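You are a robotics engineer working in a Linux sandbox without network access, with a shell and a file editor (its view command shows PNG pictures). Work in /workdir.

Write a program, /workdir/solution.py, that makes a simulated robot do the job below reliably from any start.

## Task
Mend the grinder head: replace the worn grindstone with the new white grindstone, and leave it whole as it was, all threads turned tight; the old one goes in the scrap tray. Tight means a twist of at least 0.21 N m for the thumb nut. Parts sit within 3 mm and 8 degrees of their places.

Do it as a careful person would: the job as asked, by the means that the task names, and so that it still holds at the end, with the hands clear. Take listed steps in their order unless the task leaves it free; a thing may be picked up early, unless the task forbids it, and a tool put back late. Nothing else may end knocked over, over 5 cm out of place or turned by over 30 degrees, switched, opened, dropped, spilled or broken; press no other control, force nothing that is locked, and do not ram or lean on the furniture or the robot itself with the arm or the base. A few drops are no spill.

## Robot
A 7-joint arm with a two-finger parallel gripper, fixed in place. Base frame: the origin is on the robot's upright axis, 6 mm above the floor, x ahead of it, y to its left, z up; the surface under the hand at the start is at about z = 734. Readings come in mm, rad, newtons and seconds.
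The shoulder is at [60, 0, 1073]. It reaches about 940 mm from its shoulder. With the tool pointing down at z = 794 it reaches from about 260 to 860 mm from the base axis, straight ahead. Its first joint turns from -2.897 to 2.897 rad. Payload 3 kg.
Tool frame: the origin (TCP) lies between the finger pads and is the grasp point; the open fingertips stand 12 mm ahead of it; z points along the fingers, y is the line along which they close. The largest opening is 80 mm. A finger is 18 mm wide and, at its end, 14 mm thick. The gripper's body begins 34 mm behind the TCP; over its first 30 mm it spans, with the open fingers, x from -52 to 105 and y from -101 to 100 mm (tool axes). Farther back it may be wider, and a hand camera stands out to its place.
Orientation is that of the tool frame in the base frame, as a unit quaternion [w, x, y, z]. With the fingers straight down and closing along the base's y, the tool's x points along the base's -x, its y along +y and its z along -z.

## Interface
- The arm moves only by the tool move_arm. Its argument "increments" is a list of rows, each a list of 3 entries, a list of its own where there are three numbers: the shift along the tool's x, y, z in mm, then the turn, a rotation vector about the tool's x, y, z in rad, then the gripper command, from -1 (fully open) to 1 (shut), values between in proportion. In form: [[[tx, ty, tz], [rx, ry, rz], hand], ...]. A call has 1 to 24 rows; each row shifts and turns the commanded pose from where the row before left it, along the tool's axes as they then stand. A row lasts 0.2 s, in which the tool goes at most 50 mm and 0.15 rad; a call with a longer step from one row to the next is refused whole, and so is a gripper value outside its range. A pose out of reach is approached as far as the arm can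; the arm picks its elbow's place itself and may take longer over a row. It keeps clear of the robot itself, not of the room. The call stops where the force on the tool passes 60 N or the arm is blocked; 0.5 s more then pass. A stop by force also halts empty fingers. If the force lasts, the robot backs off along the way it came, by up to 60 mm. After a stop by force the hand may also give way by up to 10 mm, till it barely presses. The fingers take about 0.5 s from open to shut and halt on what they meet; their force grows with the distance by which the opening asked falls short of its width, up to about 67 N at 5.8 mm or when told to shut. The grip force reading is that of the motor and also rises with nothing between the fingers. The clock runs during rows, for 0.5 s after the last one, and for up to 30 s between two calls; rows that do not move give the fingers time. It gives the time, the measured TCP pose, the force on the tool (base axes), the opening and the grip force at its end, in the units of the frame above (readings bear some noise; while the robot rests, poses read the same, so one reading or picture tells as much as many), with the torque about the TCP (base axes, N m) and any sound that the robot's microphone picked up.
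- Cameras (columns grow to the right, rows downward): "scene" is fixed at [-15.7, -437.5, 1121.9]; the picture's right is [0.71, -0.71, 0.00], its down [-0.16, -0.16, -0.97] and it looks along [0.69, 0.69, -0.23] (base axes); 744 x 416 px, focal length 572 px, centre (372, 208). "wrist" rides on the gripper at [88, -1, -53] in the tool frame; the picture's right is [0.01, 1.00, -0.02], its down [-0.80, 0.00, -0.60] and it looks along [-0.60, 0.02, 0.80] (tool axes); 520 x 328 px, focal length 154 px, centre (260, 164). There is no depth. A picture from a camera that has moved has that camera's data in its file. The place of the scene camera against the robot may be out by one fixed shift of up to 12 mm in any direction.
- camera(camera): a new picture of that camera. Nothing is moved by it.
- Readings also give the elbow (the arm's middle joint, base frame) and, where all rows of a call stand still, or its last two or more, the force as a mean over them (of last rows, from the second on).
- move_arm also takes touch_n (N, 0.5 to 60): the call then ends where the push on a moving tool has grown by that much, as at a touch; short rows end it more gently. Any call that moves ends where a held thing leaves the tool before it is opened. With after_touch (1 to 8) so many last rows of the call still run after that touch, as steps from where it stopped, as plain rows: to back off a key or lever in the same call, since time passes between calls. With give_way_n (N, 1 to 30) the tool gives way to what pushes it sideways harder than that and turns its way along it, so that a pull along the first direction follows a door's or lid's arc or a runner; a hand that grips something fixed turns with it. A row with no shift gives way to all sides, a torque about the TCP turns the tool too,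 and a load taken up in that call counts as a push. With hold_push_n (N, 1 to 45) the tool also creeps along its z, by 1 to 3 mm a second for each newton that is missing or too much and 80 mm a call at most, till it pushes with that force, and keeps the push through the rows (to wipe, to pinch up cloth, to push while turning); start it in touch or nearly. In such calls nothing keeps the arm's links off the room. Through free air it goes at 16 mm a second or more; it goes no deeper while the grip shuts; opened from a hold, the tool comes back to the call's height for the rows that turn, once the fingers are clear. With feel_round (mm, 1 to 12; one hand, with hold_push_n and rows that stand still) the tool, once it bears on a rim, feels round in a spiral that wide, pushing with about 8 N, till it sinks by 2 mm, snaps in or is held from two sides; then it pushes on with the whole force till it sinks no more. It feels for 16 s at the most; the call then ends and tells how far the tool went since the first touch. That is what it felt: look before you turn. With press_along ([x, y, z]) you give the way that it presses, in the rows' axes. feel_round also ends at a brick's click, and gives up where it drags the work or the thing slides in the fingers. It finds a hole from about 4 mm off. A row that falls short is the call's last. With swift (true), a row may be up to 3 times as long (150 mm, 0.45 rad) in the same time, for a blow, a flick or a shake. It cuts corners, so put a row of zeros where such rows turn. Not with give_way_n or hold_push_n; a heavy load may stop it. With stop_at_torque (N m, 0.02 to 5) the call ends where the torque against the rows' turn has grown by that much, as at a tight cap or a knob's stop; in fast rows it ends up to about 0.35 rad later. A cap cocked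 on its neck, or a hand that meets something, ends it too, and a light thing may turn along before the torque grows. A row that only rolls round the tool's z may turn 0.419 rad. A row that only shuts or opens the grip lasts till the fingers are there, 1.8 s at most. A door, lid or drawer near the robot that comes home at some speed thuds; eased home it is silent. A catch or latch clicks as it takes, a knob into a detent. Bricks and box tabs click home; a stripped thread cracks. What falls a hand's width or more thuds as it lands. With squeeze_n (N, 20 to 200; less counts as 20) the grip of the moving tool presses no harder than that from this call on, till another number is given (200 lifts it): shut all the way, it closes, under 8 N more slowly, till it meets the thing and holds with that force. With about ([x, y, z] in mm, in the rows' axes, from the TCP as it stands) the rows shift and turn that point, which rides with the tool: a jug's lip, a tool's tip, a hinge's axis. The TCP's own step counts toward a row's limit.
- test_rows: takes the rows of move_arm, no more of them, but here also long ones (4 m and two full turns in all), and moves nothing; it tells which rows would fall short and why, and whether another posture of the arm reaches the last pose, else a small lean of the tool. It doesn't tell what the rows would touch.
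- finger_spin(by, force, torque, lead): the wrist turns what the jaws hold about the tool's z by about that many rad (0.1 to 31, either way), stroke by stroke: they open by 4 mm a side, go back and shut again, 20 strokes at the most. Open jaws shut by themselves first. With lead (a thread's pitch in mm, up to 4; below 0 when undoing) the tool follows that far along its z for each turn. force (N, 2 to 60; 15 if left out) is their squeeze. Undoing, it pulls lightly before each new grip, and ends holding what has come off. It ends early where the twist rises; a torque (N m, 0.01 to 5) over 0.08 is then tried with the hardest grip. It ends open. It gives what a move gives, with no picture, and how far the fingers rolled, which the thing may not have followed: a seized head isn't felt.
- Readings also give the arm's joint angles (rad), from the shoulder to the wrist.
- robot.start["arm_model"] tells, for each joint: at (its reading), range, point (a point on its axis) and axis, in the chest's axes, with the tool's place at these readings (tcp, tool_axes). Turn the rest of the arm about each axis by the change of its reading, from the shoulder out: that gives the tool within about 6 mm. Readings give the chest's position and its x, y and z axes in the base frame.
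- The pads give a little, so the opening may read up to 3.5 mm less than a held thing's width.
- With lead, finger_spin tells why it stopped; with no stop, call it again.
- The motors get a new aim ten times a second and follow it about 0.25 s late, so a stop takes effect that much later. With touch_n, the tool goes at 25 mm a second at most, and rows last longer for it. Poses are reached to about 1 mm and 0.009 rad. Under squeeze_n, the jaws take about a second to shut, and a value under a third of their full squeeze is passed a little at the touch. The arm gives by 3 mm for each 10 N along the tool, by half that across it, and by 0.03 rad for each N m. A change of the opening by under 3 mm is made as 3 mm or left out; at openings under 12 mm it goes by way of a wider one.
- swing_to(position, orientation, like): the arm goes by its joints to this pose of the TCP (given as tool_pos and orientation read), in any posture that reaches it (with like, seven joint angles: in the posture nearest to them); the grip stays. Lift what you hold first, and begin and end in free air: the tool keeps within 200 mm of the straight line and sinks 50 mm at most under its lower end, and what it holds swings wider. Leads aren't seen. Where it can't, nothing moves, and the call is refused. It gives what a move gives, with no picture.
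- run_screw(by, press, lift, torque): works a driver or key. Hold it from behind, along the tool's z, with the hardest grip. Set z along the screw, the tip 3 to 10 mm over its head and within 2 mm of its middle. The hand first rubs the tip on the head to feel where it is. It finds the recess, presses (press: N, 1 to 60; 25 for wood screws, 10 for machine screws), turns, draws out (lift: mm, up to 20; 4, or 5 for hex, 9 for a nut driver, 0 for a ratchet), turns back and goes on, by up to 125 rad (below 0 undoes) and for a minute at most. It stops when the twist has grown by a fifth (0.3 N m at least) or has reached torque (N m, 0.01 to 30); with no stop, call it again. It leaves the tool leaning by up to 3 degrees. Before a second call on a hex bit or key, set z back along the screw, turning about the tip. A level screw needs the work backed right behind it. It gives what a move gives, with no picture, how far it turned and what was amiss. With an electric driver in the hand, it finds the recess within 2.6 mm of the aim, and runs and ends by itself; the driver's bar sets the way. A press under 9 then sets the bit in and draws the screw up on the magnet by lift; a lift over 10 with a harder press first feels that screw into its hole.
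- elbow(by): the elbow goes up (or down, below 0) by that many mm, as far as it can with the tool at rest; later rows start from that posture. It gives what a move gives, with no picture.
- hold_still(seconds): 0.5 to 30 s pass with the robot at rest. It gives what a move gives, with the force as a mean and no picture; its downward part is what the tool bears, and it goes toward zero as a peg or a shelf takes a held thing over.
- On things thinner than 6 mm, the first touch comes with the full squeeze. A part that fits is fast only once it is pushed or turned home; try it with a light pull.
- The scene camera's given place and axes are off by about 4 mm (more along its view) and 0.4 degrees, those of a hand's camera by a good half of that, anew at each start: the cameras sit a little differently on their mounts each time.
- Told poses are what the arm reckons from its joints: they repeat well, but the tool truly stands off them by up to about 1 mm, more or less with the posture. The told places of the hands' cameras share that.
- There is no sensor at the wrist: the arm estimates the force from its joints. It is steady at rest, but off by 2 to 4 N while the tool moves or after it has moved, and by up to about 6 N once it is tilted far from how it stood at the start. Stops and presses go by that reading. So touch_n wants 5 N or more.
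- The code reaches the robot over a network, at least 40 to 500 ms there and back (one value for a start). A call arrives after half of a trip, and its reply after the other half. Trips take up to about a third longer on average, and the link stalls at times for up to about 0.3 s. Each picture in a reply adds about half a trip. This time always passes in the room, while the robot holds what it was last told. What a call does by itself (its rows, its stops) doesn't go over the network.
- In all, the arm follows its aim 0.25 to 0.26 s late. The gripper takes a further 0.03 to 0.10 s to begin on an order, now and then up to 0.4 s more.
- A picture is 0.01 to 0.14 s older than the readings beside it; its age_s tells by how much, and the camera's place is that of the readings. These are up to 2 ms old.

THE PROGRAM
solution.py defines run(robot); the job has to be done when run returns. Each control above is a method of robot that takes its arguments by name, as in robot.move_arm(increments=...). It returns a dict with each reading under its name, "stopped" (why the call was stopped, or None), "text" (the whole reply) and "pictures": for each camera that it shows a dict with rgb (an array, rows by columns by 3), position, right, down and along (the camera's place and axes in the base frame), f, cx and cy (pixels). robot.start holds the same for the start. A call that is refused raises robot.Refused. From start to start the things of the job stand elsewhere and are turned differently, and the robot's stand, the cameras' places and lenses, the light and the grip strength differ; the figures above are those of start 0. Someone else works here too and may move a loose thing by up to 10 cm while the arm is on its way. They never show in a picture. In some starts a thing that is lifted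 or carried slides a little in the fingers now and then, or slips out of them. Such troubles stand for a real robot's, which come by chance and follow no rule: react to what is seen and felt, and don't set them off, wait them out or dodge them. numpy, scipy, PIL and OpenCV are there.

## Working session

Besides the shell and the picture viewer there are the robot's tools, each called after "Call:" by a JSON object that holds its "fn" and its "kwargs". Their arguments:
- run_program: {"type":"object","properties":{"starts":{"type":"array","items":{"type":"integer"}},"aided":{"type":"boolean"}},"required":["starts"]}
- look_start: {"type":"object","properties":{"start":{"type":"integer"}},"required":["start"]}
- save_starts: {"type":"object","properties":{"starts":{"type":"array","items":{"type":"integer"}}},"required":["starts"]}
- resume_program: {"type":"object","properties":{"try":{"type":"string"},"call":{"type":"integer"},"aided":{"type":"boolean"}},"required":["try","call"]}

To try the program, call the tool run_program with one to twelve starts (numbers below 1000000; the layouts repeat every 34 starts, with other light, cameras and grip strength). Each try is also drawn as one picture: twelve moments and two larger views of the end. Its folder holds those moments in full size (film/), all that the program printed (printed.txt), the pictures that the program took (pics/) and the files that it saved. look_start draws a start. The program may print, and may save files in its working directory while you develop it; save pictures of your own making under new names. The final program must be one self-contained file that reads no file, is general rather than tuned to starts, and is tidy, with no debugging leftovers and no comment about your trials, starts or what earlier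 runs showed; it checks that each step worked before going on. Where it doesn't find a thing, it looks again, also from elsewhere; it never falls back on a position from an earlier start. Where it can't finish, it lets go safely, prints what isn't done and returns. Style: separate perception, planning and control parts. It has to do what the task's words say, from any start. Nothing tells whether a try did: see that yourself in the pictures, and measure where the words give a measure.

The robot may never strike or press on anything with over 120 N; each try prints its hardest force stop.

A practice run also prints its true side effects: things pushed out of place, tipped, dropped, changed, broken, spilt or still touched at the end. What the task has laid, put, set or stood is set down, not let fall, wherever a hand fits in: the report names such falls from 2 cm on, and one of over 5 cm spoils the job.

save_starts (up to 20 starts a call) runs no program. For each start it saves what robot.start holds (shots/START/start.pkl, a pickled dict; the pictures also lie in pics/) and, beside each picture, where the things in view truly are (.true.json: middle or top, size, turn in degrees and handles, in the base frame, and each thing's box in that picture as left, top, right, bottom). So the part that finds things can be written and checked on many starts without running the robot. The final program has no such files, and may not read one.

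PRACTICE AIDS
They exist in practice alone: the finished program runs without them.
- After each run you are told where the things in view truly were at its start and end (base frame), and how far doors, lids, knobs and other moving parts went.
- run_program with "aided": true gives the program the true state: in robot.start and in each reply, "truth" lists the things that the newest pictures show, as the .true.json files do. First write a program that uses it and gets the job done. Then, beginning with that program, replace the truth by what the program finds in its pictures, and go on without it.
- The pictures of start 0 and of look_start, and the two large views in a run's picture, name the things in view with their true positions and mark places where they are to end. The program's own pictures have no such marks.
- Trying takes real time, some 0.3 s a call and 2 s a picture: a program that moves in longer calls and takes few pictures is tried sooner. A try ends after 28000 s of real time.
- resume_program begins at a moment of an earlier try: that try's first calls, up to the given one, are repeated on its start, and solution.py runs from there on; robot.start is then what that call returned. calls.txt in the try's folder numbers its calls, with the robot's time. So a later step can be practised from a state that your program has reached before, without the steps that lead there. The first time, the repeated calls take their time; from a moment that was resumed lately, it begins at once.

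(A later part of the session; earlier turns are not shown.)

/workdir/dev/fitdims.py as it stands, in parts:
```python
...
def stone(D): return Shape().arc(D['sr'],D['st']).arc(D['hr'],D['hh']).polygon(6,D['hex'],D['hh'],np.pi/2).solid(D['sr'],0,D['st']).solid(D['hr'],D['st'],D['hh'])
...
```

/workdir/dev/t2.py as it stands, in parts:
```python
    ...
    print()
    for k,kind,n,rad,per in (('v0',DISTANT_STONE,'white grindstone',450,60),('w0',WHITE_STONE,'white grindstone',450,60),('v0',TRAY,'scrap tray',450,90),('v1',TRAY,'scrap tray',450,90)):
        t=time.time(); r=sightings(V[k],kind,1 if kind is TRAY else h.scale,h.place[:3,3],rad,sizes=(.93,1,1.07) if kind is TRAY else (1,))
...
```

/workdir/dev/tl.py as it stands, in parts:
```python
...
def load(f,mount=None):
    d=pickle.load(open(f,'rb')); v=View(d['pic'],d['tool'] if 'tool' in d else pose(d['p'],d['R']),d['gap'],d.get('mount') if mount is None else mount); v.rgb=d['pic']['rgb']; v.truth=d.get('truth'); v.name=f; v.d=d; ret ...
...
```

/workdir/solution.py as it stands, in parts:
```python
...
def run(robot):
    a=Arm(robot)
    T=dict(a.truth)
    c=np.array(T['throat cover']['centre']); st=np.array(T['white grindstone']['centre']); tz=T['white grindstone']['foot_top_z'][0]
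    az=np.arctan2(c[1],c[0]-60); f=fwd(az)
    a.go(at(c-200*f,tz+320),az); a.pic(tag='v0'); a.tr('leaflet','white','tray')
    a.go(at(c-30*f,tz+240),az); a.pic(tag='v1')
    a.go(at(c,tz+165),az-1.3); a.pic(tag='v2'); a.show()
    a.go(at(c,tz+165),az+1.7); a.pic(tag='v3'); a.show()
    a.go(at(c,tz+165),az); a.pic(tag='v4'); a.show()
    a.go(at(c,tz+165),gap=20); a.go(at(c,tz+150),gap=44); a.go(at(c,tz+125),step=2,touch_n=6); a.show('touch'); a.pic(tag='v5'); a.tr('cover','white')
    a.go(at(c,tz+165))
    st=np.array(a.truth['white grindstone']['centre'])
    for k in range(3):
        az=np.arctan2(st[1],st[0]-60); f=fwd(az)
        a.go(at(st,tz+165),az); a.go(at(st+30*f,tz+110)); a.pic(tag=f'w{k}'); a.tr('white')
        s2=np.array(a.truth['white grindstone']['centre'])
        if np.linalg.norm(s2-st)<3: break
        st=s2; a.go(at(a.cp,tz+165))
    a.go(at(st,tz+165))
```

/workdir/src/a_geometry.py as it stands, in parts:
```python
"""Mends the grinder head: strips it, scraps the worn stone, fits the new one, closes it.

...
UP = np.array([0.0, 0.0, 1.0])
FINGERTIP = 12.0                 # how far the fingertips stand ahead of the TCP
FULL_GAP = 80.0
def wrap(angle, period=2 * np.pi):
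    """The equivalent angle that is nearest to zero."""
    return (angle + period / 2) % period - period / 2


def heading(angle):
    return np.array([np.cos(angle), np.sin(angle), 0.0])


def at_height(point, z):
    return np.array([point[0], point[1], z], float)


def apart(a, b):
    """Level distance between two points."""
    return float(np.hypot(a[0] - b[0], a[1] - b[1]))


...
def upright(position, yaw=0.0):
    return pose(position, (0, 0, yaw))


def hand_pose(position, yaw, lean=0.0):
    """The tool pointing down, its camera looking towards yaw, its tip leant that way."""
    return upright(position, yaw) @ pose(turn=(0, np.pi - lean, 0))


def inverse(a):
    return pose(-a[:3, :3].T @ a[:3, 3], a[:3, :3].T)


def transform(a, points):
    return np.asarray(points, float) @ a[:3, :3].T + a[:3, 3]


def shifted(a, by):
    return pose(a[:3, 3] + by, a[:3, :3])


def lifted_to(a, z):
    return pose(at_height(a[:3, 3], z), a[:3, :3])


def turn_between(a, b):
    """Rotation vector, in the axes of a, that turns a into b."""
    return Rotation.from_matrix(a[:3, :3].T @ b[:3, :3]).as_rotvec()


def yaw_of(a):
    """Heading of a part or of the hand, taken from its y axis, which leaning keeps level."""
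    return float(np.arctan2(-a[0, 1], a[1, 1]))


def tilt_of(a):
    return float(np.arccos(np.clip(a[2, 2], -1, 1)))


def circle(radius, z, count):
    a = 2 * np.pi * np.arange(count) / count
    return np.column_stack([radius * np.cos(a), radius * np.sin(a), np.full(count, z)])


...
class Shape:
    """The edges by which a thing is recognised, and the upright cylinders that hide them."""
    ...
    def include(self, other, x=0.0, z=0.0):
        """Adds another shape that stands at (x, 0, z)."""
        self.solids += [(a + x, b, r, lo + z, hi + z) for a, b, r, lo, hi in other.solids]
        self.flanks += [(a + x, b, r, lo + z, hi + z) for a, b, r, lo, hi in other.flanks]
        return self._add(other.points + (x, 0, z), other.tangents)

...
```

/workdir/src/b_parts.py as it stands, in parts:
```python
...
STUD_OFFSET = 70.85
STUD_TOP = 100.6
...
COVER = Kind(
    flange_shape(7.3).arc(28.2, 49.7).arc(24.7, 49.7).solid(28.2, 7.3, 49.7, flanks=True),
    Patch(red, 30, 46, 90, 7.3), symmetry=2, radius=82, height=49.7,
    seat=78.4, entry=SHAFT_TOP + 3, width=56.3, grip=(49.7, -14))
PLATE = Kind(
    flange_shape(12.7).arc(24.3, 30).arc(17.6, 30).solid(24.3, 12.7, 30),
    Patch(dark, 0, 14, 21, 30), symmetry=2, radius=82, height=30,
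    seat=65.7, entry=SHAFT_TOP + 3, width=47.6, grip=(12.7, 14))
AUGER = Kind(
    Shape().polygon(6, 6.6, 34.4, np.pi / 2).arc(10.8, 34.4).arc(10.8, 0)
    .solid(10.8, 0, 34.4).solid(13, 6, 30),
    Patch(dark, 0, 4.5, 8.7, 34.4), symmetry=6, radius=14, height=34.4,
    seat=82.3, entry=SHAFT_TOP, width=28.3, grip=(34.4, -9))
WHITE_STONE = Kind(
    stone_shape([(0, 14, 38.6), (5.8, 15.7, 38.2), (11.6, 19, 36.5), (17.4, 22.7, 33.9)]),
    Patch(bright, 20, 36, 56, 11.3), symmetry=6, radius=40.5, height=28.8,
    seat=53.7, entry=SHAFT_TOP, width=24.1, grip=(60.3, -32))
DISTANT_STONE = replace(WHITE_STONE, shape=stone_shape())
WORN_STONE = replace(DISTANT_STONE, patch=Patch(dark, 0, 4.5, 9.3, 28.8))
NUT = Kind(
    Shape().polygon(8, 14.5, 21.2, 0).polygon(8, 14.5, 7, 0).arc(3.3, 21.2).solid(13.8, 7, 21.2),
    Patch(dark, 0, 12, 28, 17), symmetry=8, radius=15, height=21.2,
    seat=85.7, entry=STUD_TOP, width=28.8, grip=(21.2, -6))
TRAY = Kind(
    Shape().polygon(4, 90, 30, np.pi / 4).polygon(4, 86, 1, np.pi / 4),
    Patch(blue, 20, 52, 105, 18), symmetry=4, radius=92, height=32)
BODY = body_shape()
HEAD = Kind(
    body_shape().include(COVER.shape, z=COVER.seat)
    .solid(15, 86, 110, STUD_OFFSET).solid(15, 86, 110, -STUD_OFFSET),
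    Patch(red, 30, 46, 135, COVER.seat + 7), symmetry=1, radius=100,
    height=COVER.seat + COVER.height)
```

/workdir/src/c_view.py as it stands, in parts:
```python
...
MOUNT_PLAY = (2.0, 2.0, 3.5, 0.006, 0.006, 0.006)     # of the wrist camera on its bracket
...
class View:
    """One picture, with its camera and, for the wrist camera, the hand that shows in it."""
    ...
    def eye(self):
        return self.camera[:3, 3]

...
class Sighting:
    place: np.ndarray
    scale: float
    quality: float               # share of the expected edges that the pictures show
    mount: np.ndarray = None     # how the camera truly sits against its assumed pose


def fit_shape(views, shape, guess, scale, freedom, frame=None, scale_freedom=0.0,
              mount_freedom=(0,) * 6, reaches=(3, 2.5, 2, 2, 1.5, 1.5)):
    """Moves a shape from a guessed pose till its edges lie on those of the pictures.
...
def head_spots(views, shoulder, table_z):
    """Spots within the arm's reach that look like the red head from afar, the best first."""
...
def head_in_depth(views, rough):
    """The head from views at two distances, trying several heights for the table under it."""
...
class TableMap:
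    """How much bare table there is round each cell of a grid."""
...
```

```bash
cd /workdir && cat >> src/c_view.py <<'EOF'
def gripped_place(view, kind, scale, guess):
    """Where a thing that still stands on its support has come to be between the jaws."""
    return fit_shape([view], kind.shape, guess, scale, (1.5, 1.5, 0, 0, 0, 0.05))


def carried_place(view, kind, scale, guess):
    """Where a thing hangs between the jaws, in which it may have slid or swung."""
    return fit_shape([view], kind.shape, guess, scale, (2, 0.3, 2, 0, 0.04, 0.05), frame=view.tool,
                     reaches=(5, 4, 3, 2.5, 2, 2, 1.5, 1.5))


EOF
cat > src/d_plan.py <<'EOF'
# ======================================================================================
# Planning
# ======================================================================================

@dataclass(eq=False)
class Thing:
    name: str
    kind: Kind
    scale: float
    place: np.ndarray            # where it was last seen or left
    seat: np.ndarray = None      # where it belongs on the head
    mounted: bool = False
    held: np.ndarray = None      # its pose in the tool frame while it is gripped

    @property
    def spot(self):
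        return self.place[:3, 3]

    @property
    def radius(self):
        return self.kind.radius * self.scale

    @property
    def height(self):
        return self.kind.height * self.scale

    @property
    def width(self):
        return self.kind.width * self.scale

    @property
    def open_gap(self):
        return min(FULL_GAP, self.width + 16)

    def grip_point(self, place, lean=0.0):
        height, offset = self.kind.grip
        return transform(place, (height * self.scale + offset + 4 * abs(lean)) * UP)

    def turned_like(self, place, yaw):
        """Of the poses that look the same as place, the one whose heading is nearest to yaw."""
        return place @ upright((0, 0, 0), yaw - yaw_of(place)
                               - wrap(yaw - yaw_of(place), 2 * np.pi / self.kind.symmetry))


class Reach:
    """What the arm can get to, from its link lengths and the range of its last joint."""

    def __init__(self, start):
        model = start["arm_model"]
        shoulder, elbow, wrist = (np.array(model["point"][k]) for k in (0, 3, 4))
        self.shoulder = start["chest position"] + shoulder @ np.array(start["chest axes"])
        self.length = np.linalg.norm(elbow - shoulder) + np.linalg.norm(wrist - elbow)
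        hand, axis = model["tcp"] - wrist, np.array(model["axis"][6])
        self.hand_length, self.hand_offset = abs(hand @ axis), np.linalg.norm(np.cross(hand, axis))
        self.mid_roll = -np.mean(model["range"][6])

    def bearing(self, point):
        return float(np.arctan2(point[1] - self.shoulder[1], point[0] - self.shoulder[0]))

    def unwound_yaw(self, tool):
        """The hand's heading, counted so that the last joint stays within its range."""
        middle = self.bearing(tool[:3, 3]) + self.mid_roll
        return middle + wrap(yaw_of(tool) - middle)

    def allows(self, tool):
        way = tool[:3, 3] - self.hand_length * tool[:3, 2] - self.shoulder
        across = np.linalg.norm(np.cross(way, tool[:3, 2])) - self.hand_offset
        roll = wrap(yaw_of(tool) - self.bearing(tool[:3, 3]) - self.mid_roll)
        return np.hypot(way @ tool[:3, 2], across) < self.length - 10 and abs(roll) < 2.5

    def drawn_in(self, tool):
        """The pose moved towards the shoulder as far as it takes to reach it."""
        inward = -heading(self.bearing(tool[:3, 3]))
        poses = (shifted(tool, by * inward) for by in range(0, 300, 5))
        return next((candidate for candidate in poses if self.allows(candidate)), tool)


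def pillars_of(shape, place, scale):
    """The room that a thing takes, as rows of x, y, radius and top."""
    rows = [(x, y, top, radius) for x, y, radius, _, top in shape.solids]
    rows = np.array(rows + [(*point, 2.0) for point in shape.points[::4]]) * scale
    tops = transform(place, rows[:, :3])
    return np.column_stack([tops[:, :2], rows[:, 3], tops[:, 2]])


def hand_clearance(tool, gap, pillars):
    """The least distance from the gripper's body and fingers to any of the pillars."""
    body = [(x, y, -34) for x in np.linspace(-52, 105, 17) for y in np.linspace(-101, 101, 21)]
    fingers = [(x, side * (gap / 2 + y), z) for x in (-9, 0, 9) for side in (-1, 1)
               for y, z in ((0, FINGERTIP), (7, FINGERTIP), (14, FINGERTIP), (16, -10), (27, -25))]
    points = transform(tool, body + fingers)[:, None]
    beside = np.linalg.norm(points[..., :2] - pillars[:, :2], axis=-1) - pillars[:, 2]
    return float(np.maximum(beside, points[..., 2] - pillars[:, 3]).min())


def best_hand_pose(candidates, gap, pillars, reach, yaw):
    """The reachable pose that keeps clear of the pillars, stands upright and heads near yaw."""
    def merit(tool):
        lean = np.pi - tilt_of(tool)
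        return (min(hand_clearance(tool, gap, pillars), 14)
                - 2 * abs(wrap(yaw_of(tool) - yaw)) - 15 * lean)
    return max(filter(reach.allows, candidates), key=merit, default=None)


def plan_grip(thing, pillars, reach, yaw):
    """The hand's pose for gripping a thing that stands on the table."""
    candidates = [hand_pose(thing.grip_point(thing.place, lean), yaw + turn, lean)
                  for turn in np.radians(np.arange(-180, 180, 15)) for lean in (0, 0.2, 0.35)]
    return best_hand_pose(candidates, thing.open_gap, pillars, reach, yaw)


def plan_parking(thing, table, head, others, reach):
    """Bare table for a thing: near the head, in easy reach, with room for the hand round it."""
    def distance(point):
        return np.linalg.norm(table.cells[:, :2] - point[:2], axis=1)

    ahead = -transform(inverse(head.place), table.cells)[:, 1]
    fit = (distance(head.spot) > 205) & (ahead > 40) & (table.room > thing.radius + 10)
    fit &= (distance(reach.shoulder) > 330) & (distance(reach.shoulder) < reach.length)
    if not fit.any():
        return None
    spare = np.min([table.room] + [distance(other.spot) - other.radius for other in others], 0)
    cost = distance(head.spot) - 0.2 * ahead + 8 * np.maximum(0, thing.radius + 55 - spare)
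    return table.cells[np.where(fit, cost, np.inf).argmin()]


def plan_scrapping(stone, tray, pillars, reach):
    """The hand's pose for standing a stone level in the tray, leaning where that is far off."""
    play = max(0.0, 55 * tray.scale - stone.radius - 3)
    floor = shifted(tray.place, 4 * UP)
    offsets = [(0, 0, 0)] + [(x, y, 0) for x in (-play, 0, play) for y in (-play, 0, play)]
    yaw = reach.bearing(tray.spot)
    candidates = [hand_pose(stone.grip_point(floor @ pose(offset), lean), yaw + turn, lean)
                  for offset in offsets for turn in np.radians(np.arange(-90, 91, 15))
                  for lean in (0, 0.15, 0.25, 0.35, 0.45, 0.52)]
    return best_hand_pose(candidates, stone.open_gap, pillars, reach, yaw)


def search_pattern(step, rings):
    """Level offsets from the middle outward."""
    yield np.zeros(3)
    for ring in range(1, rings + 1):
        yield from circle(ring * step, 0, 6 * ring)


EOF
cat > src/e_control.py <<'EOF'
# ======================================================================================
# Control
# ======================================================================================

ROWS_PER_CALL = 24
TURN_PER_ROW = 0.14
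ROLL_PER_ROW = 0.41
SHUT = 0.0


class Setback(Exception):
    """A step did not work out."""


class Arm:
    """Moves the tool, and keeps track of the pose that the robot was last told."""

    def __init__(self, robot):
        self.robot = robot
        self.reading = robot.start
        self.reach = Reach(robot.start)
        self.aim = self.pose
        self.opening = self.gap
        self.mount = None

    @property
    def pose(self):
        w, x, y, z = self.reading["orientation"]
        return pose(self.reading["tool_pos"], Rotation.from_quat([x, y, z, w]).as_matrix())

    @property
    def height(self):
        return self.reading["tool_pos"][2]

    @property
    def gap(self):
        return self.reading["finger_gap"]

    @property
    def push(self):
        """The upward force on the tool."""
        return self.reading["force"][2]

    @property
    def twist(self):
        """The torque against tightening."""
        return self.reading["moment"][2]

    def look(self, camera="wrist"):
        picture = self.robot.camera(camera=camera)["pictures"][camera]
        return View(picture, self.pose, self.gap, self.mount if camera == "wrist" else None)

    def run(self, steps, **options):
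        """Runs steps of (shift, turn, opening) in the tool's axes; tells whether all of them ran."""
        for first in range(0, len(steps), ROWS_PER_CALL):
            batch = steps[first:first + ROWS_PER_CALL]
            rows = [[[float(v) for v in shift], [float(v) for v in turn],
                     float(np.clip(1 - 2 * gap / FULL_GAP, -1, 1))] for shift, turn, gap in batch]
            self.reading = self.robot.move_arm(increments=rows, **options)
            for shift, turn, self.opening in batch:
                self.aim = self.aim @ pose(shift, turn)
            error = inverse(self.aim) @ self.pose
            if self.reading["stopped"] or np.linalg.norm(error[:3, 3]) > 12:
                self.aim = self.pose
                return False
            if np.linalg.norm(self.reading["force"]) < 7 and np.linalg.norm(error[:3, 3]) < 2.5:
                self.aim = self.aim @ pose(0.4 * error[:3, 3], 0.4 * turn_between(np.eye(4), error))
        return True

    def steps_between(self, start, end, step, gap):
        """A straight way in even steps, turning the way round that the last joint allows."""
        yaws = [self.reach.unwound_yaw(tool) for tool in (start, end)]
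        first, last = (upright((0, 0, 0), -yaw) @ pose(turn=tool[:3, :3])
                       for yaw, tool in zip(yaws, (start, end)))
        way, swing, tip = end[:3, 3] - start[:3, 3], yaws[1] - yaws[0], turn_between(first, last)
        count = int(max(np.linalg.norm(way) / step,
                        (abs(swing) + np.linalg.norm(tip)) / TURN_PER_ROW)) + 1
        poses = [upright(start[:3, 3] + share * way, yaws[0] + share * swing)
                 @ first @ pose(turn=share * tip) for share in np.linspace(0, 1, count + 1)]
        return [((inverse(a) @ b)[:3, 3], turn_between(a, b), gap)
                for a, b in zip(poses, poses[1:])]

    def move(self, *targets, step=45.0, gap=None):
        """Goes through free air by way of these poses."""
        gap = self.opening if gap is None else gap
        steps = [one for start, end in zip((self.aim, *targets), targets)
                 for one in self.steps_between(start, end, step, gap)]
        if not self.run(steps):
            raise Setback("the arm was stopped on its way")

    def feel(self, target, force, step=2.0):
        """Goes slowly towards a pose; tells whether it touched something on the way."""
        return not self.run(self.steps_between(self.aim, target, step, self.opening), touch_n=force)

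    def grip(self, gap):
        self.run(jaws(gap))


def jaws(gap):
    return [((0, 0, 0), (0, 0, 0), gap)]


def plunge(depth, gap=SHUT):
    return [((0, 0, depth), (0, 0, 0), gap)]


def roll(angle, gap=SHUT, per_row=ROLL_PER_ROW):
    count = int(np.ceil(abs(angle) / per_row))
    return [((0, 0, 0), (0, 0, angle / count), gap)] * count


EOF
cat > src/f_job.py <<'EOF'
# ======================================================================================
# The job
# ======================================================================================

ROUGH_TABLE_Z = 734.0
PITCH = 1.25
STROKE = np.pi
STROKE_START = -0.9              # the hand's heading, from the arm's, where tightening strokes end
TIGHT_TWIST = 0.55
ATTEMPTS = 5


class Mender:
    def __init__(self, robot):
        self.arm = Arm(robot)
        self.reach = self.arm.reach
        self.head = self.tray = self.table = None
        self.parts = []

    # ---- Getting about -----------------------------------------------------------------

    @property
    def table_z(self):
        return ROUGH_TABLE_Z if self.head is None else self.head.spot[2]

    @property
    def square_yaw(self):
        """The hand's heading that has the jaws close along the line of the studs."""
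        return yaw_of(self.head.place) + np.pi / 2

    def travel(self, target, gap=None):
        """Goes up, across above everything on the table, and down to a pose in free air."""
        arm, way = self.arm, [target]
        if apart(arm.aim[:3, 3], target[:3, 3]) > 6 or \
                np.linalg.norm(turn_between(arm.aim, target)) > 0.1:
            cruise = self.table_z + 185
            way = [lifted_to(end, cruise) for end in (arm.aim, target) if end[2, 3] < cruise] + way
        arm.move(*way, gap=gap)

    def pillars(self, *left_out):
        things = [thing for thing in (*self.parts, self.tray) if thing not in left_out]
        return np.vstack([pillars_of(BODY, self.head.place, self.head.scale)]
                         + [pillars_of(t.kind.shape, t.place, t.scale) for t in things])

    # ---- Looking -----------------------------------------------------------------------

    def look_at(self, spot, height, back=0.0, turn=0.0, gap=None):
        """A wrist picture from over a spot on the table, or from back towards the robot."""
        yaw = self.reach.bearing(spot)
        position = at_height(spot - back * heading(yaw), self.table_z + height)
        self.travel(self.reach.drawn_in(hand_pose(position, yaw + turn)), gap)
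        return self.arm.look()

    def head_candidates(self):
        arm, shoulder = self.arm, self.reach.shoulder
        views = [View(picture, arm.pose, arm.gap) for picture in arm.reading["pictures"].values()]
        ahead = self.reach.bearing(arm.pose[:3, 3])
        yield from head_spots(views, shoulder, ROUGH_TABLE_Z)
        for turn in (0.0, 0.6, -0.6):
            view = self.look_at(shoulder + 450 * heading(ahead + turn), 380)
            yield from head_spots([view, arm.look("scene")], shoulder, ROUGH_TABLE_Z)

    def find_head(self):
        """Returns a first fit of the head and the two pictures that gave it."""
        for spot in self.head_candidates():
            yaw = self.reach.bearing(spot)
            views = [self.look_at(spot, 325, back=200)]
            seen = sightings(views[0], HEAD, 1.0, spot, 150, (yaw - np.pi, yaw), (0.95, 1.05))
            if seen and seen[0].quality > 0.42:
                views.append(self.look_at(seen[0].place[:3, 3], 240, back=30))
                fit = head_in_depth(views, seen[0])
                if fit and fit.quality > 0.42:
                    return fit, views
        raise Setback("the grinder head was not found")

    def measure_head(self, fit, views):
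        """Fixes the head's pose and the camera's mount from several sides, its height by touch."""
        arm, reaches = self.arm, (6, 5, 4, 4, 3, 3, 2, 2, 1.5, 1.5)
        self.head = Thing("grinder head", HEAD, fit.scale, fit.place)
        for turn in (1.7, -1.3, 0.0):
            views.append(self.look_at(self.head.spot, 185 if turn else 165, turn=turn))
        from_top = Shape().include(HEAD.shape, z=-HEAD.height)
        fit = fit_shape(views, from_top, shifted(fit.place, self.head.height * UP), fit.scale,
                        (5, 5, 8, 0, 0, 0.05), None, 0.04, MOUNT_PLAY, reaches)
        on_rim = hand_pose(fit.place[:3, 3] + FINGERTIP * UP, yaw_of(arm.aim))
        arm.move(shifted(on_rim, 12 * UP), gap=44 * fit.scale)
        if not arm.feel(shifted(on_rim, -10 * UP), 6):
            raise Setback("the head's throat was not felt")
        top = lifted_to(fit.place, arm.height - FINGERTIP - 0.2)
        views.append(arm.look())
        arm.move(shifted(arm.aim, 15 * UP))
        fit = fit_shape(views, from_top, top, fit.scale,
                        (5, 5, 0, 0, 0, 0.05), None, 0.04, MOUNT_PLAY, reaches)
        if fit.quality < 0.42:
            raise Setback("the head was not seen well enough")
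        arm.mount = fit.mount
        self.head.scale = fit.scale
        self.head.place = shifted(fit.place, -self.head.height * UP)

    def survey(self):
        fit, views = self.find_head()
        self.measure_head(fit, views)
        head, overview = self.head, views[0]
        overview.camera = overview.told @ self.arm.mount
        self.table = TableMap(overview, head.spot - 100 * heading(self.square_yaw))

        def part(name, kind, x=0.0):
            seat = head.place @ pose(np.array([x, 0, kind.seat]) * head.scale)
            self.parts.append(Thing(name, kind, head.scale, seat, seat, mounted=True))
            return self.parts[-1]

        self.nuts = [part("left thumb nut", NUT, -STUD_OFFSET),
                     part("right thumb nut", NUT, STUD_OFFSET)]
        self.stack = [part("cover", COVER), part("upper plate", PLATE), part("auger", AUGER)]
        self.worn = part("worn grindstone", WORN_STONE)
        self.white = part("white grindstone", WHITE_STONE)
        self.white.mounted = False
        self.white.place = head.place
        self.tray = Thing("scrap tray", TRAY, 1.0, head.place)
        for thing in (self.white, self.tray):
            if not self.spot_in(overview, thing, 450):
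                self.search(thing)

    def spot_in(self, view, thing, radius):
        """Looks in a picture for a thing on the table, round where it was; tells if it is there."""
        kind, near = thing.kind, at_height(thing.spot, self.table_z)
        if kind is WHITE_STONE and view.eye[2] - self.table_z > 230:
            kind = DISTANT_STONE
        scale, sizes = (1.0, (0.93, 1.0, 1.07)) if kind is TRAY else (thing.scale, (1.0,))
        for seen in sightings(view, kind, scale, near, radius, sizes=sizes):
            if seen.quality > 0.42 and apart(seen.place[:3, 3], self.head.spot) > 70:
                thing.place = thing.turned_like(seen.place, yaw_of(thing.place))
                thing.scale = seen.scale
                return True
        return False

    def search(self, thing):
        """Looks for a thing from higher up and from several sides."""
        front = self.head.spot - 180 * heading(self.square_yaw)
        side = 220 * heading(self.square_yaw + np.pi / 2)
        for spot, height in ((thing.spot, 200), (front, 300), (front + side, 240),
                             (front - side, 240), (front, 200)):
            if self.spot_in(self.look_at(spot, height, back=30), thing, 400):
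                return
        raise Setback(f"the {thing.name} was not found")

    def update_hold(self, part):
        """Checks that a part is still in the hand, and sees how it hangs there."""
        arm = self.arm
        if abs(arm.gap - part.width) > 5:
            raise Setback(f"the {part.name} slipped out")
        seen = carried_place(arm.look(), part.kind, part.scale, arm.pose @ part.held)
        self.note_hold(part, seen)

    def note_hold(self, part, seen):
        pass

    # ---- Taking and leaving ------------------------------------------------------------

    def close_on(self, part, tool):
        """Comes down round a part from just above it, and grips it."""
        arm = self.arm
        if arm.feel(tool, 10, step=5) and arm.height > tool[2, 3] + 3:
            raise Setback(f"the fingers met something at the {part.name}")
        arm.grip(SHUT)
        if abs(arm.gap - part.width) > 3.5:
            raise Setback(f"the jaws did not close on the {part.name}")
        part.held = inverse(arm.pose) @ part.place
        part.held[1, 3] = 0.0
        seen = gripped_place(arm.look(), part.kind, part.scale, arm.pose @ part.held)
        self.note_hold(part, seen)
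        if part.kind not in (NUT, WORN_STONE):
            part.held = inverse(arm.pose) @ seen.place

    def above(self, part, tool):
        """The pose over a grip from which the fingertips have yet to come down round the part."""
        return lifted_to(tool, part.spot[2] + part.height + FINGERTIP + 18)

    def pick_from_table(self, part):
        for _ in range(ATTEMPTS):
            yaw = yaw_of(part.turned_like(part.place, yaw_of(part.seat))) + np.pi / 2
            tool = plan_grip(part, self.pillars(part), self.reach, yaw)
            if tool is None:
                raise Setback(f"the {part.name} is out of reach")
            self.travel(self.above(part, tool), part.open_gap)
            before = part.place
            if not self.spot_in(self.arm.look(), part, 130):
                self.search(part)
            elif apart(before[:3, 3], part.spot) < 5:
                tool = part.place @ inverse(before) @ tool
                self.arm.move(self.above(part, tool))
                self.close_on(part, tool)
                self.arm.move(shifted(self.arm.aim, 15 * UP), step=8)
                return
        raise Setback(f"the {part.name} does not stay put")

    def pick_from_head(self, part, lean=0.0):
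        arm = self.arm
        tool = hand_pose(part.grip_point(part.place, lean), self.square_yaw, lean)
        self.travel(self.above(part, tool), part.open_gap)
        self.close_on(part, tool)
        self.draw_off(part)

    def draw_off(self, part):
        arm = self.arm
        rise = self.table_z + part.kind.entry * part.scale + 8 - (arm.pose @ part.held)[2, 3]
        if arm.feel(shifted(arm.aim, rise * UP), 50, step=5):
            raise Setback(f"the {part.name} does not come off")
        part.mounted = False

    def let_go(self, part):
        arm = self.arm
        held = arm.pose @ part.held
        part.place, part.held = upright(held[:3, 3], yaw_of(held)), None
        arm.grip(part.open_gap)
        arm.move(self.above(part, arm.aim), step=20)

    def set_down(self, part, place):
        arm = self.arm
        self.travel(shifted(place, 60 * UP) @ inverse(part.held))
        self.update_hold(part)
        tool = place @ inverse(part.held)
        if arm.feel(shifted(tool, 8 * UP), 10, step=5):
            raise Setback(f"something is in the way of the {part.name}")
        if not arm.feel(shifted(tool, -8 * UP), 6):
            raise Setback(f"nothing bears the {part.name}")
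        self.let_go(part)

    def park(self, part):
        others = [t for t in (*self.parts, self.tray) if t is not part and not t.mounted]
        spot = plan_parking(part, self.table, self.head, others, self.reach)
        if spot is None:
            raise Setback(f"there is no room for the {part.name}")
        turn = self.square_yaw - yaw_of(self.arm.aim)
        self.set_down(part, upright(spot, yaw_of(self.arm.aim @ part.held) + turn))

    def slide_on(self, part, seat, slack):
        """Lowers a held part over its shaft or studs till it is within slack of a pose."""
        arm = self.arm
        entry = self.table_z + part.kind.entry * part.scale
        self.travel(lifted_to(seat, entry + 22) @ inverse(part.held))
        self.update_hold(part)
        arm.move(lifted_to(seat, entry + 10) @ inverse(part.held), step=5)
        for offset in search_pattern(1.0, 2):
            goal = shifted(seat, offset)
            arm.move(lifted_to(goal, entry + 4) @ inverse(part.held), step=5)
            arm.feel(shifted(goal, -5 * UP) @ inverse(part.held), 10, step=3)
            if (arm.pose @ part.held)[2, 3] < seat[2, 3] + slack:
                return
            arm.move(shifted(arm.aim, (entry + 4 - (arm.aim @ part.held)[2, 3]) * UP), step=5)
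        raise Setback(f"the {part.name} does not go on")

    # ---- Threads -----------------------------------------------------------------------

    def is_threaded(self):
        """Pulls lightly at the gripped nut, and tells whether it held."""
        arm = self.arm
        aim, height = arm.aim, arm.height
        arm.run(plunge(-5))
        held = arm.height - height < 2.5
        if held:
            arm.move(aim)
        return held

    def regrip(self, nut, angle, rise):
        """Opens the jaws, swings them round the nut and shuts them again."""
        arm, gap = self.arm, nut.width + 10
        tool = hand_pose(at_height(nut.seat[:3, 3], arm.aim[2, 3] + rise), yaw_of(arm.aim))
        arm.run(jaws(gap) + arm.steps_between(arm.aim, tool, 5, gap) + roll(angle, gap) + jaws(SHUT))
        if abs(arm.gap - nut.width) > 3.5:
            raise Setback(f"the jaws lost the {nut.name}")

    def unscrew(self, nut):
        arm = self.arm
        tool = hand_pose(nut.grip_point(nut.place), self.reach.bearing(nut.spot) + STROKE_START)
        self.travel(self.above(nut, tool), nut.width + 12)
        self.close_on(nut, tool)
        for stroke in range(30):
            arm.run(roll(-STROKE))
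            if stroke >= 5 and not self.is_threaded():
                nut.place = lifted_to(nut.seat, self.table_z + (STUD_TOP - 7) * nut.scale)
                nut.held = inverse(shifted(arm.pose, -5 * UP)) @ nut.place
                return self.draw_off(nut)
            self.regrip(nut, STROKE, PITCH / 2 * (stroke < 14))
        raise Setback(f"the {nut.name} does not come undone")

    def screw_on(self, nut):
        arm = self.arm
        yaw = self.reach.bearing(nut.seat[:3, 3]) + STROKE_START + STROKE
        yaw += yaw_of(arm.aim @ nut.held) - yaw_of(arm.aim)
        first_thread = self.table_z + (STUD_TOP - 7) * nut.scale
        self.slide_on(nut, upright(at_height(nut.seat[:3, 3], first_thread), yaw), 3)
        arm.run(plunge(2))
        nut.mounted, nut.place = True, nut.seat
        for stroke in range(24):
            slow = stroke == 0 or stroke > 10
            if not arm.run(roll(STROKE, per_row=0.14 if slow else ROLL_PER_ROW), stop_at_torque=0.35):
                if self.tighten(nut):
                    break
            if stroke == 0 and not self.is_threaded():
                raise Setback(f"the {nut.name} did not take the thread")
            target = max(nut.grip_point(nut.seat)[2] - 1, arm.height - 1.0 - (stroke == 0))
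            start = self.reach.bearing(nut.spot) + STROKE_START + STROKE
            self.regrip(nut, self.reach.unwound_yaw(arm.aim) - start, target - arm.aim[2, 3])
        else:
            raise Setback(f"the {nut.name} does not get tight")
        self.let_go(nut)
        nut.place = nut.seat

    def tighten(self, nut):
        """Turns on in small steps while the stroke lasts; tells whether the nut is tight."""
        arm, twists = self.arm, []
        end = self.reach.bearing(nut.spot) + STROKE_START
        while self.reach.unwound_yaw(arm.aim) > end:
            arm.run(roll(0.1))
            twists.append(arm.twist)
            if len(twists) >= 3 and min(twists[-3:]) > 0.4 and np.mean(twists[-3:]) > TIGHT_TWIST:
                return True
        return False

    # ---- The steps ---------------------------------------------------------------------

    def take_off(self, part):
        if part.kind is NUT:
            self.unscrew(part)
        else:
            self.pick_from_head(part)
        self.park(part)

    def scrap(self, stone):
        tool = plan_scrapping(stone, self.tray, self.pillars(stone), self.reach)
        self.pick_from_head(stone, np.pi - tilt_of(tool))
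        for _ in range(ATTEMPTS):
            self.travel(lifted_to(tool, self.table_z + 150))
            before = self.tray.spot
            if not self.spot_in(self.arm.look(), self.tray, 130):
                self.search(self.tray)
            tool = plan_scrapping(stone, self.tray, self.pillars(stone), self.reach)
            if apart(before, self.tray.spot) < 15:
                break
        place = tool @ stone.held
        self.set_down(stone, upright(at_height(place[:3, 3], self.table_z + 4), yaw_of(place)))

    def put_on(self, part):
        self.pick_from_table(part)
        if part.kind is NUT:
            return self.screw_on(part)
        yaw = yaw_of(self.arm.aim @ part.held) + self.square_yaw - yaw_of(self.arm.aim)
        self.slide_on(part, part.turned_like(part.seat, yaw), 2)
        self.let_go(part)
        part.mounted = True

    def mend(self):
        self.survey()
        for part in self.nuts + self.stack:
            self.take_off(part)
        self.scrap(self.worn)
        for part in [self.white] + self.stack[::-1] + self.nuts:
            self.put_on(part)
        self.look_at(self.head.spot, 300, back=120, gap=FULL_GAP)


def run(robot):
    Mender(robot).mend()
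EOF
cat > dev/debug.py <<'EOF'


# ---------------- development only ----------------
import pickle, traceback
np.set_printoptions(suppress=True, precision=2, linewidth=200)
class Spy:
    def __init__(s, robot):
        s.r=robot; s.start=robot.start; s.Refused=robot.Refused; s.last=robot.start; s.n=0; s.calls=0; s.truth=None; s.stack=[]
    def move_arm(s, **kw):
        rep=s.last=s.r.move_arm(**kw); s.calls+=1
        w,x,y,z=rep['orientation']; T=pose(rep['tool_pos'],Rotation.from_quat([x,y,z,w]).as_matrix())
        extra=[l for l in rep['text'].split('\n') if not l.startswith(('chest','elbow','clock','orient','tool_pos','force','moment','finger_gap','grasp_force','joint','mean force'))]
        print(f"  #{s.calls} t{rep['clock']} {s.stack[-1] if s.stack else ''} n{len(kw['increments'])} p{rep['tool_pos']} y{np.degrees(yaw_of(T)):.1f} F{rep['force']} Mz{rep['moment'][2]} g{rep['finger_gap']}/{rep['grasp_force']}", ' | '.join(extra)[:170])
        return rep
    def camera(s, **kw):
        rep=s.r.camera(**kw); s.calls+=1; s.pic=rep['pictures'][kw['camera']]; s.truth=rep.get('truth'); return rep
    def __getattr__(s, n):
        def f(**kw):
            s.calls+=1; return getattr(s.r,n)(**kw)
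        return f
SPY=None
def _trace(cls,name):
    f=getattr(cls,name)
    def g(self,*a,**k):
        what=name+'('+','.join(x.name for x in a if isinstance(x,Thing))+')'
        if len(SPY.stack)<2: print('==',what,'call',SPY.calls)
        SPY.stack.append(name); SPY.what=what
        try: return f(self,*a,**k)
        except Setback as e:
            if not hasattr(e,'told'): print('!! SETBACK',what,e); e.told=1
            raise
        finally: SPY.stack.pop()
    setattr(cls,name,g)
def _fmt(T): return f"{T[:3,3].round(2)} yaw {np.degrees(yaw_of(T)):.1f} tilt {np.degrees(tilt_of(T)):.1f}"
def _truth(spot):
    if SPY.truth:
        for t in SPY.truth:
            if apart(t['centre'],spot)<25 and abs(t['foot_top_z'][0]-spot[2])<8: print('     T',t['name'],t['centre'],t['yaw'],t['tilt'],t['foot_top_z'])
_look=Arm.look
def look(self,camera='wrist'):
    v=_look(self,camera); SPY.n+=1
    things=[dict(name=t.name,scale=t.scale,place=t.place,seat=t.seat,mounted=t.mounted,held=t.held) for t in (*MENDER.parts,MENDER.tray,MENDER.head) if t is not None]
    pickle.dump(dict(pic=SPY.pic,tool=self.pose,gap=self.gap,mount=self.mount if camera=='wrist' else None,truth=SPY.truth,things=things,stack=list(SPY.stack)),open(f'v{SPY.n:03d}.pkl','wb'))
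    print(f'  #{SPY.calls} picture v{SPY.n:03d}',SPY.stack[-1:])
    return v
Arm.look=look
_spot=Mender.spot_in
def spot_in(self,view,thing,*a,**k):
    b=thing.place; r=_spot(self,view,thing,*a,**k); print('   spot',thing.name,r,_fmt(thing.place),'moved',round(apart(b[:3,3],thing.spot),1)); _truth(thing.spot); return r
Mender.spot_in=spot_in
_sightings=sightings
def sightings(*a,**k):
    r=_sightings(*a,**k); print('   sightings',[(round(x.quality,2),*x.place[:2,3].round().astype(int).tolist()) for x in r[:3]]); return r
def note_hold(self,part,seen):
    h=inverse(self.arm.pose)@seen.place
    print('   hold',part.name,'q',round(seen.quality,2),'at',h[:3,3],'d',(h-part.held)[:3,3],'rot deg',np.degrees(Rotation.from_matrix(h[:3,:3]@part.held[:3,:3].T).as_rotvec()),_fmt(seen.place)); _truth(seen.place[:3,3])
Mender.note_hold=note_hold
_mh=Mender.measure_head
def measure_head(self,*a):
    _mh(self,*a); print('   HEAD',_fmt(self.head.place),round(self.head.scale,4),'mount',self.arm.mount[:3,3],1e3*Rotation.from_matrix(self.arm.mount[:3,:3]).as_rotvec())
Mender.measure_head=measure_head
_lg=Mender.let_go
def let_go(self,part,*a,**k):
    h=self.arm.pose@part.held; print('   LETGO',part.name,_fmt(h),'vs seat',(h-part.seat)[:3,3],'over table',round(h[2,3]-self.table_z,2)); return _lg(self,part,*a,**k)
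Mender.let_go=let_go
for _n,_f in list(vars(Mender).items()):
    if callable(_f) and _n not in('__init__','mend','pillars','above','note_hold','spot_in','travel','look_at','head_candidates','persist','steps'): _trace(Mender,_n)
_init=Mender.__init__
def __init__(self,robot):
    global MENDER
    MENDER=self; _init(self,robot)
Mender.__init__=__init__
_run=run
def run(robot):
    global SPY
    SPY=Spy(robot)
    try: _run(SPY)
    except Exception: print(traceback.format_exc())
EOF
cat > dev/build.sh <<'EOF'
#!/bin/sh
cd /workdir
cat src/a_geometry.py src/b_parts.py src/c_view.py src/d_plan.py src/e_control.py src/f_job.py "$@" > solution.py
python3 -c "import ast;ast.parse(open('solution.py').read())" && wc -l solution.py
EOF
chmod +x dev/build.sh; dev/build.sh dev/debug.py; python3 -c "
exec(open('solution.py').read())
d=pickle.load(open('shots/3/start.pkl','rb')); r=Reach(d); print(vars(r)); print(d['chest position'],d['chest axes'])"
```

```text
1292 solution.py
{'shoulder': array([  59.9,    0.2, 1073. ]), 'length': np.float64(719.2933331921593), 'hand_length': np.float64(207.0391), 'hand_offset': np.float64(88.01179174875602), 'mid_roll': np.float64(0.7854000000000001)}
[-0.1, 0.2, 1073.0] [[1.0, 0.0, 0.0], [0.0, 1.0, 0.0], [0.0, 0.0, 1.0]]
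```

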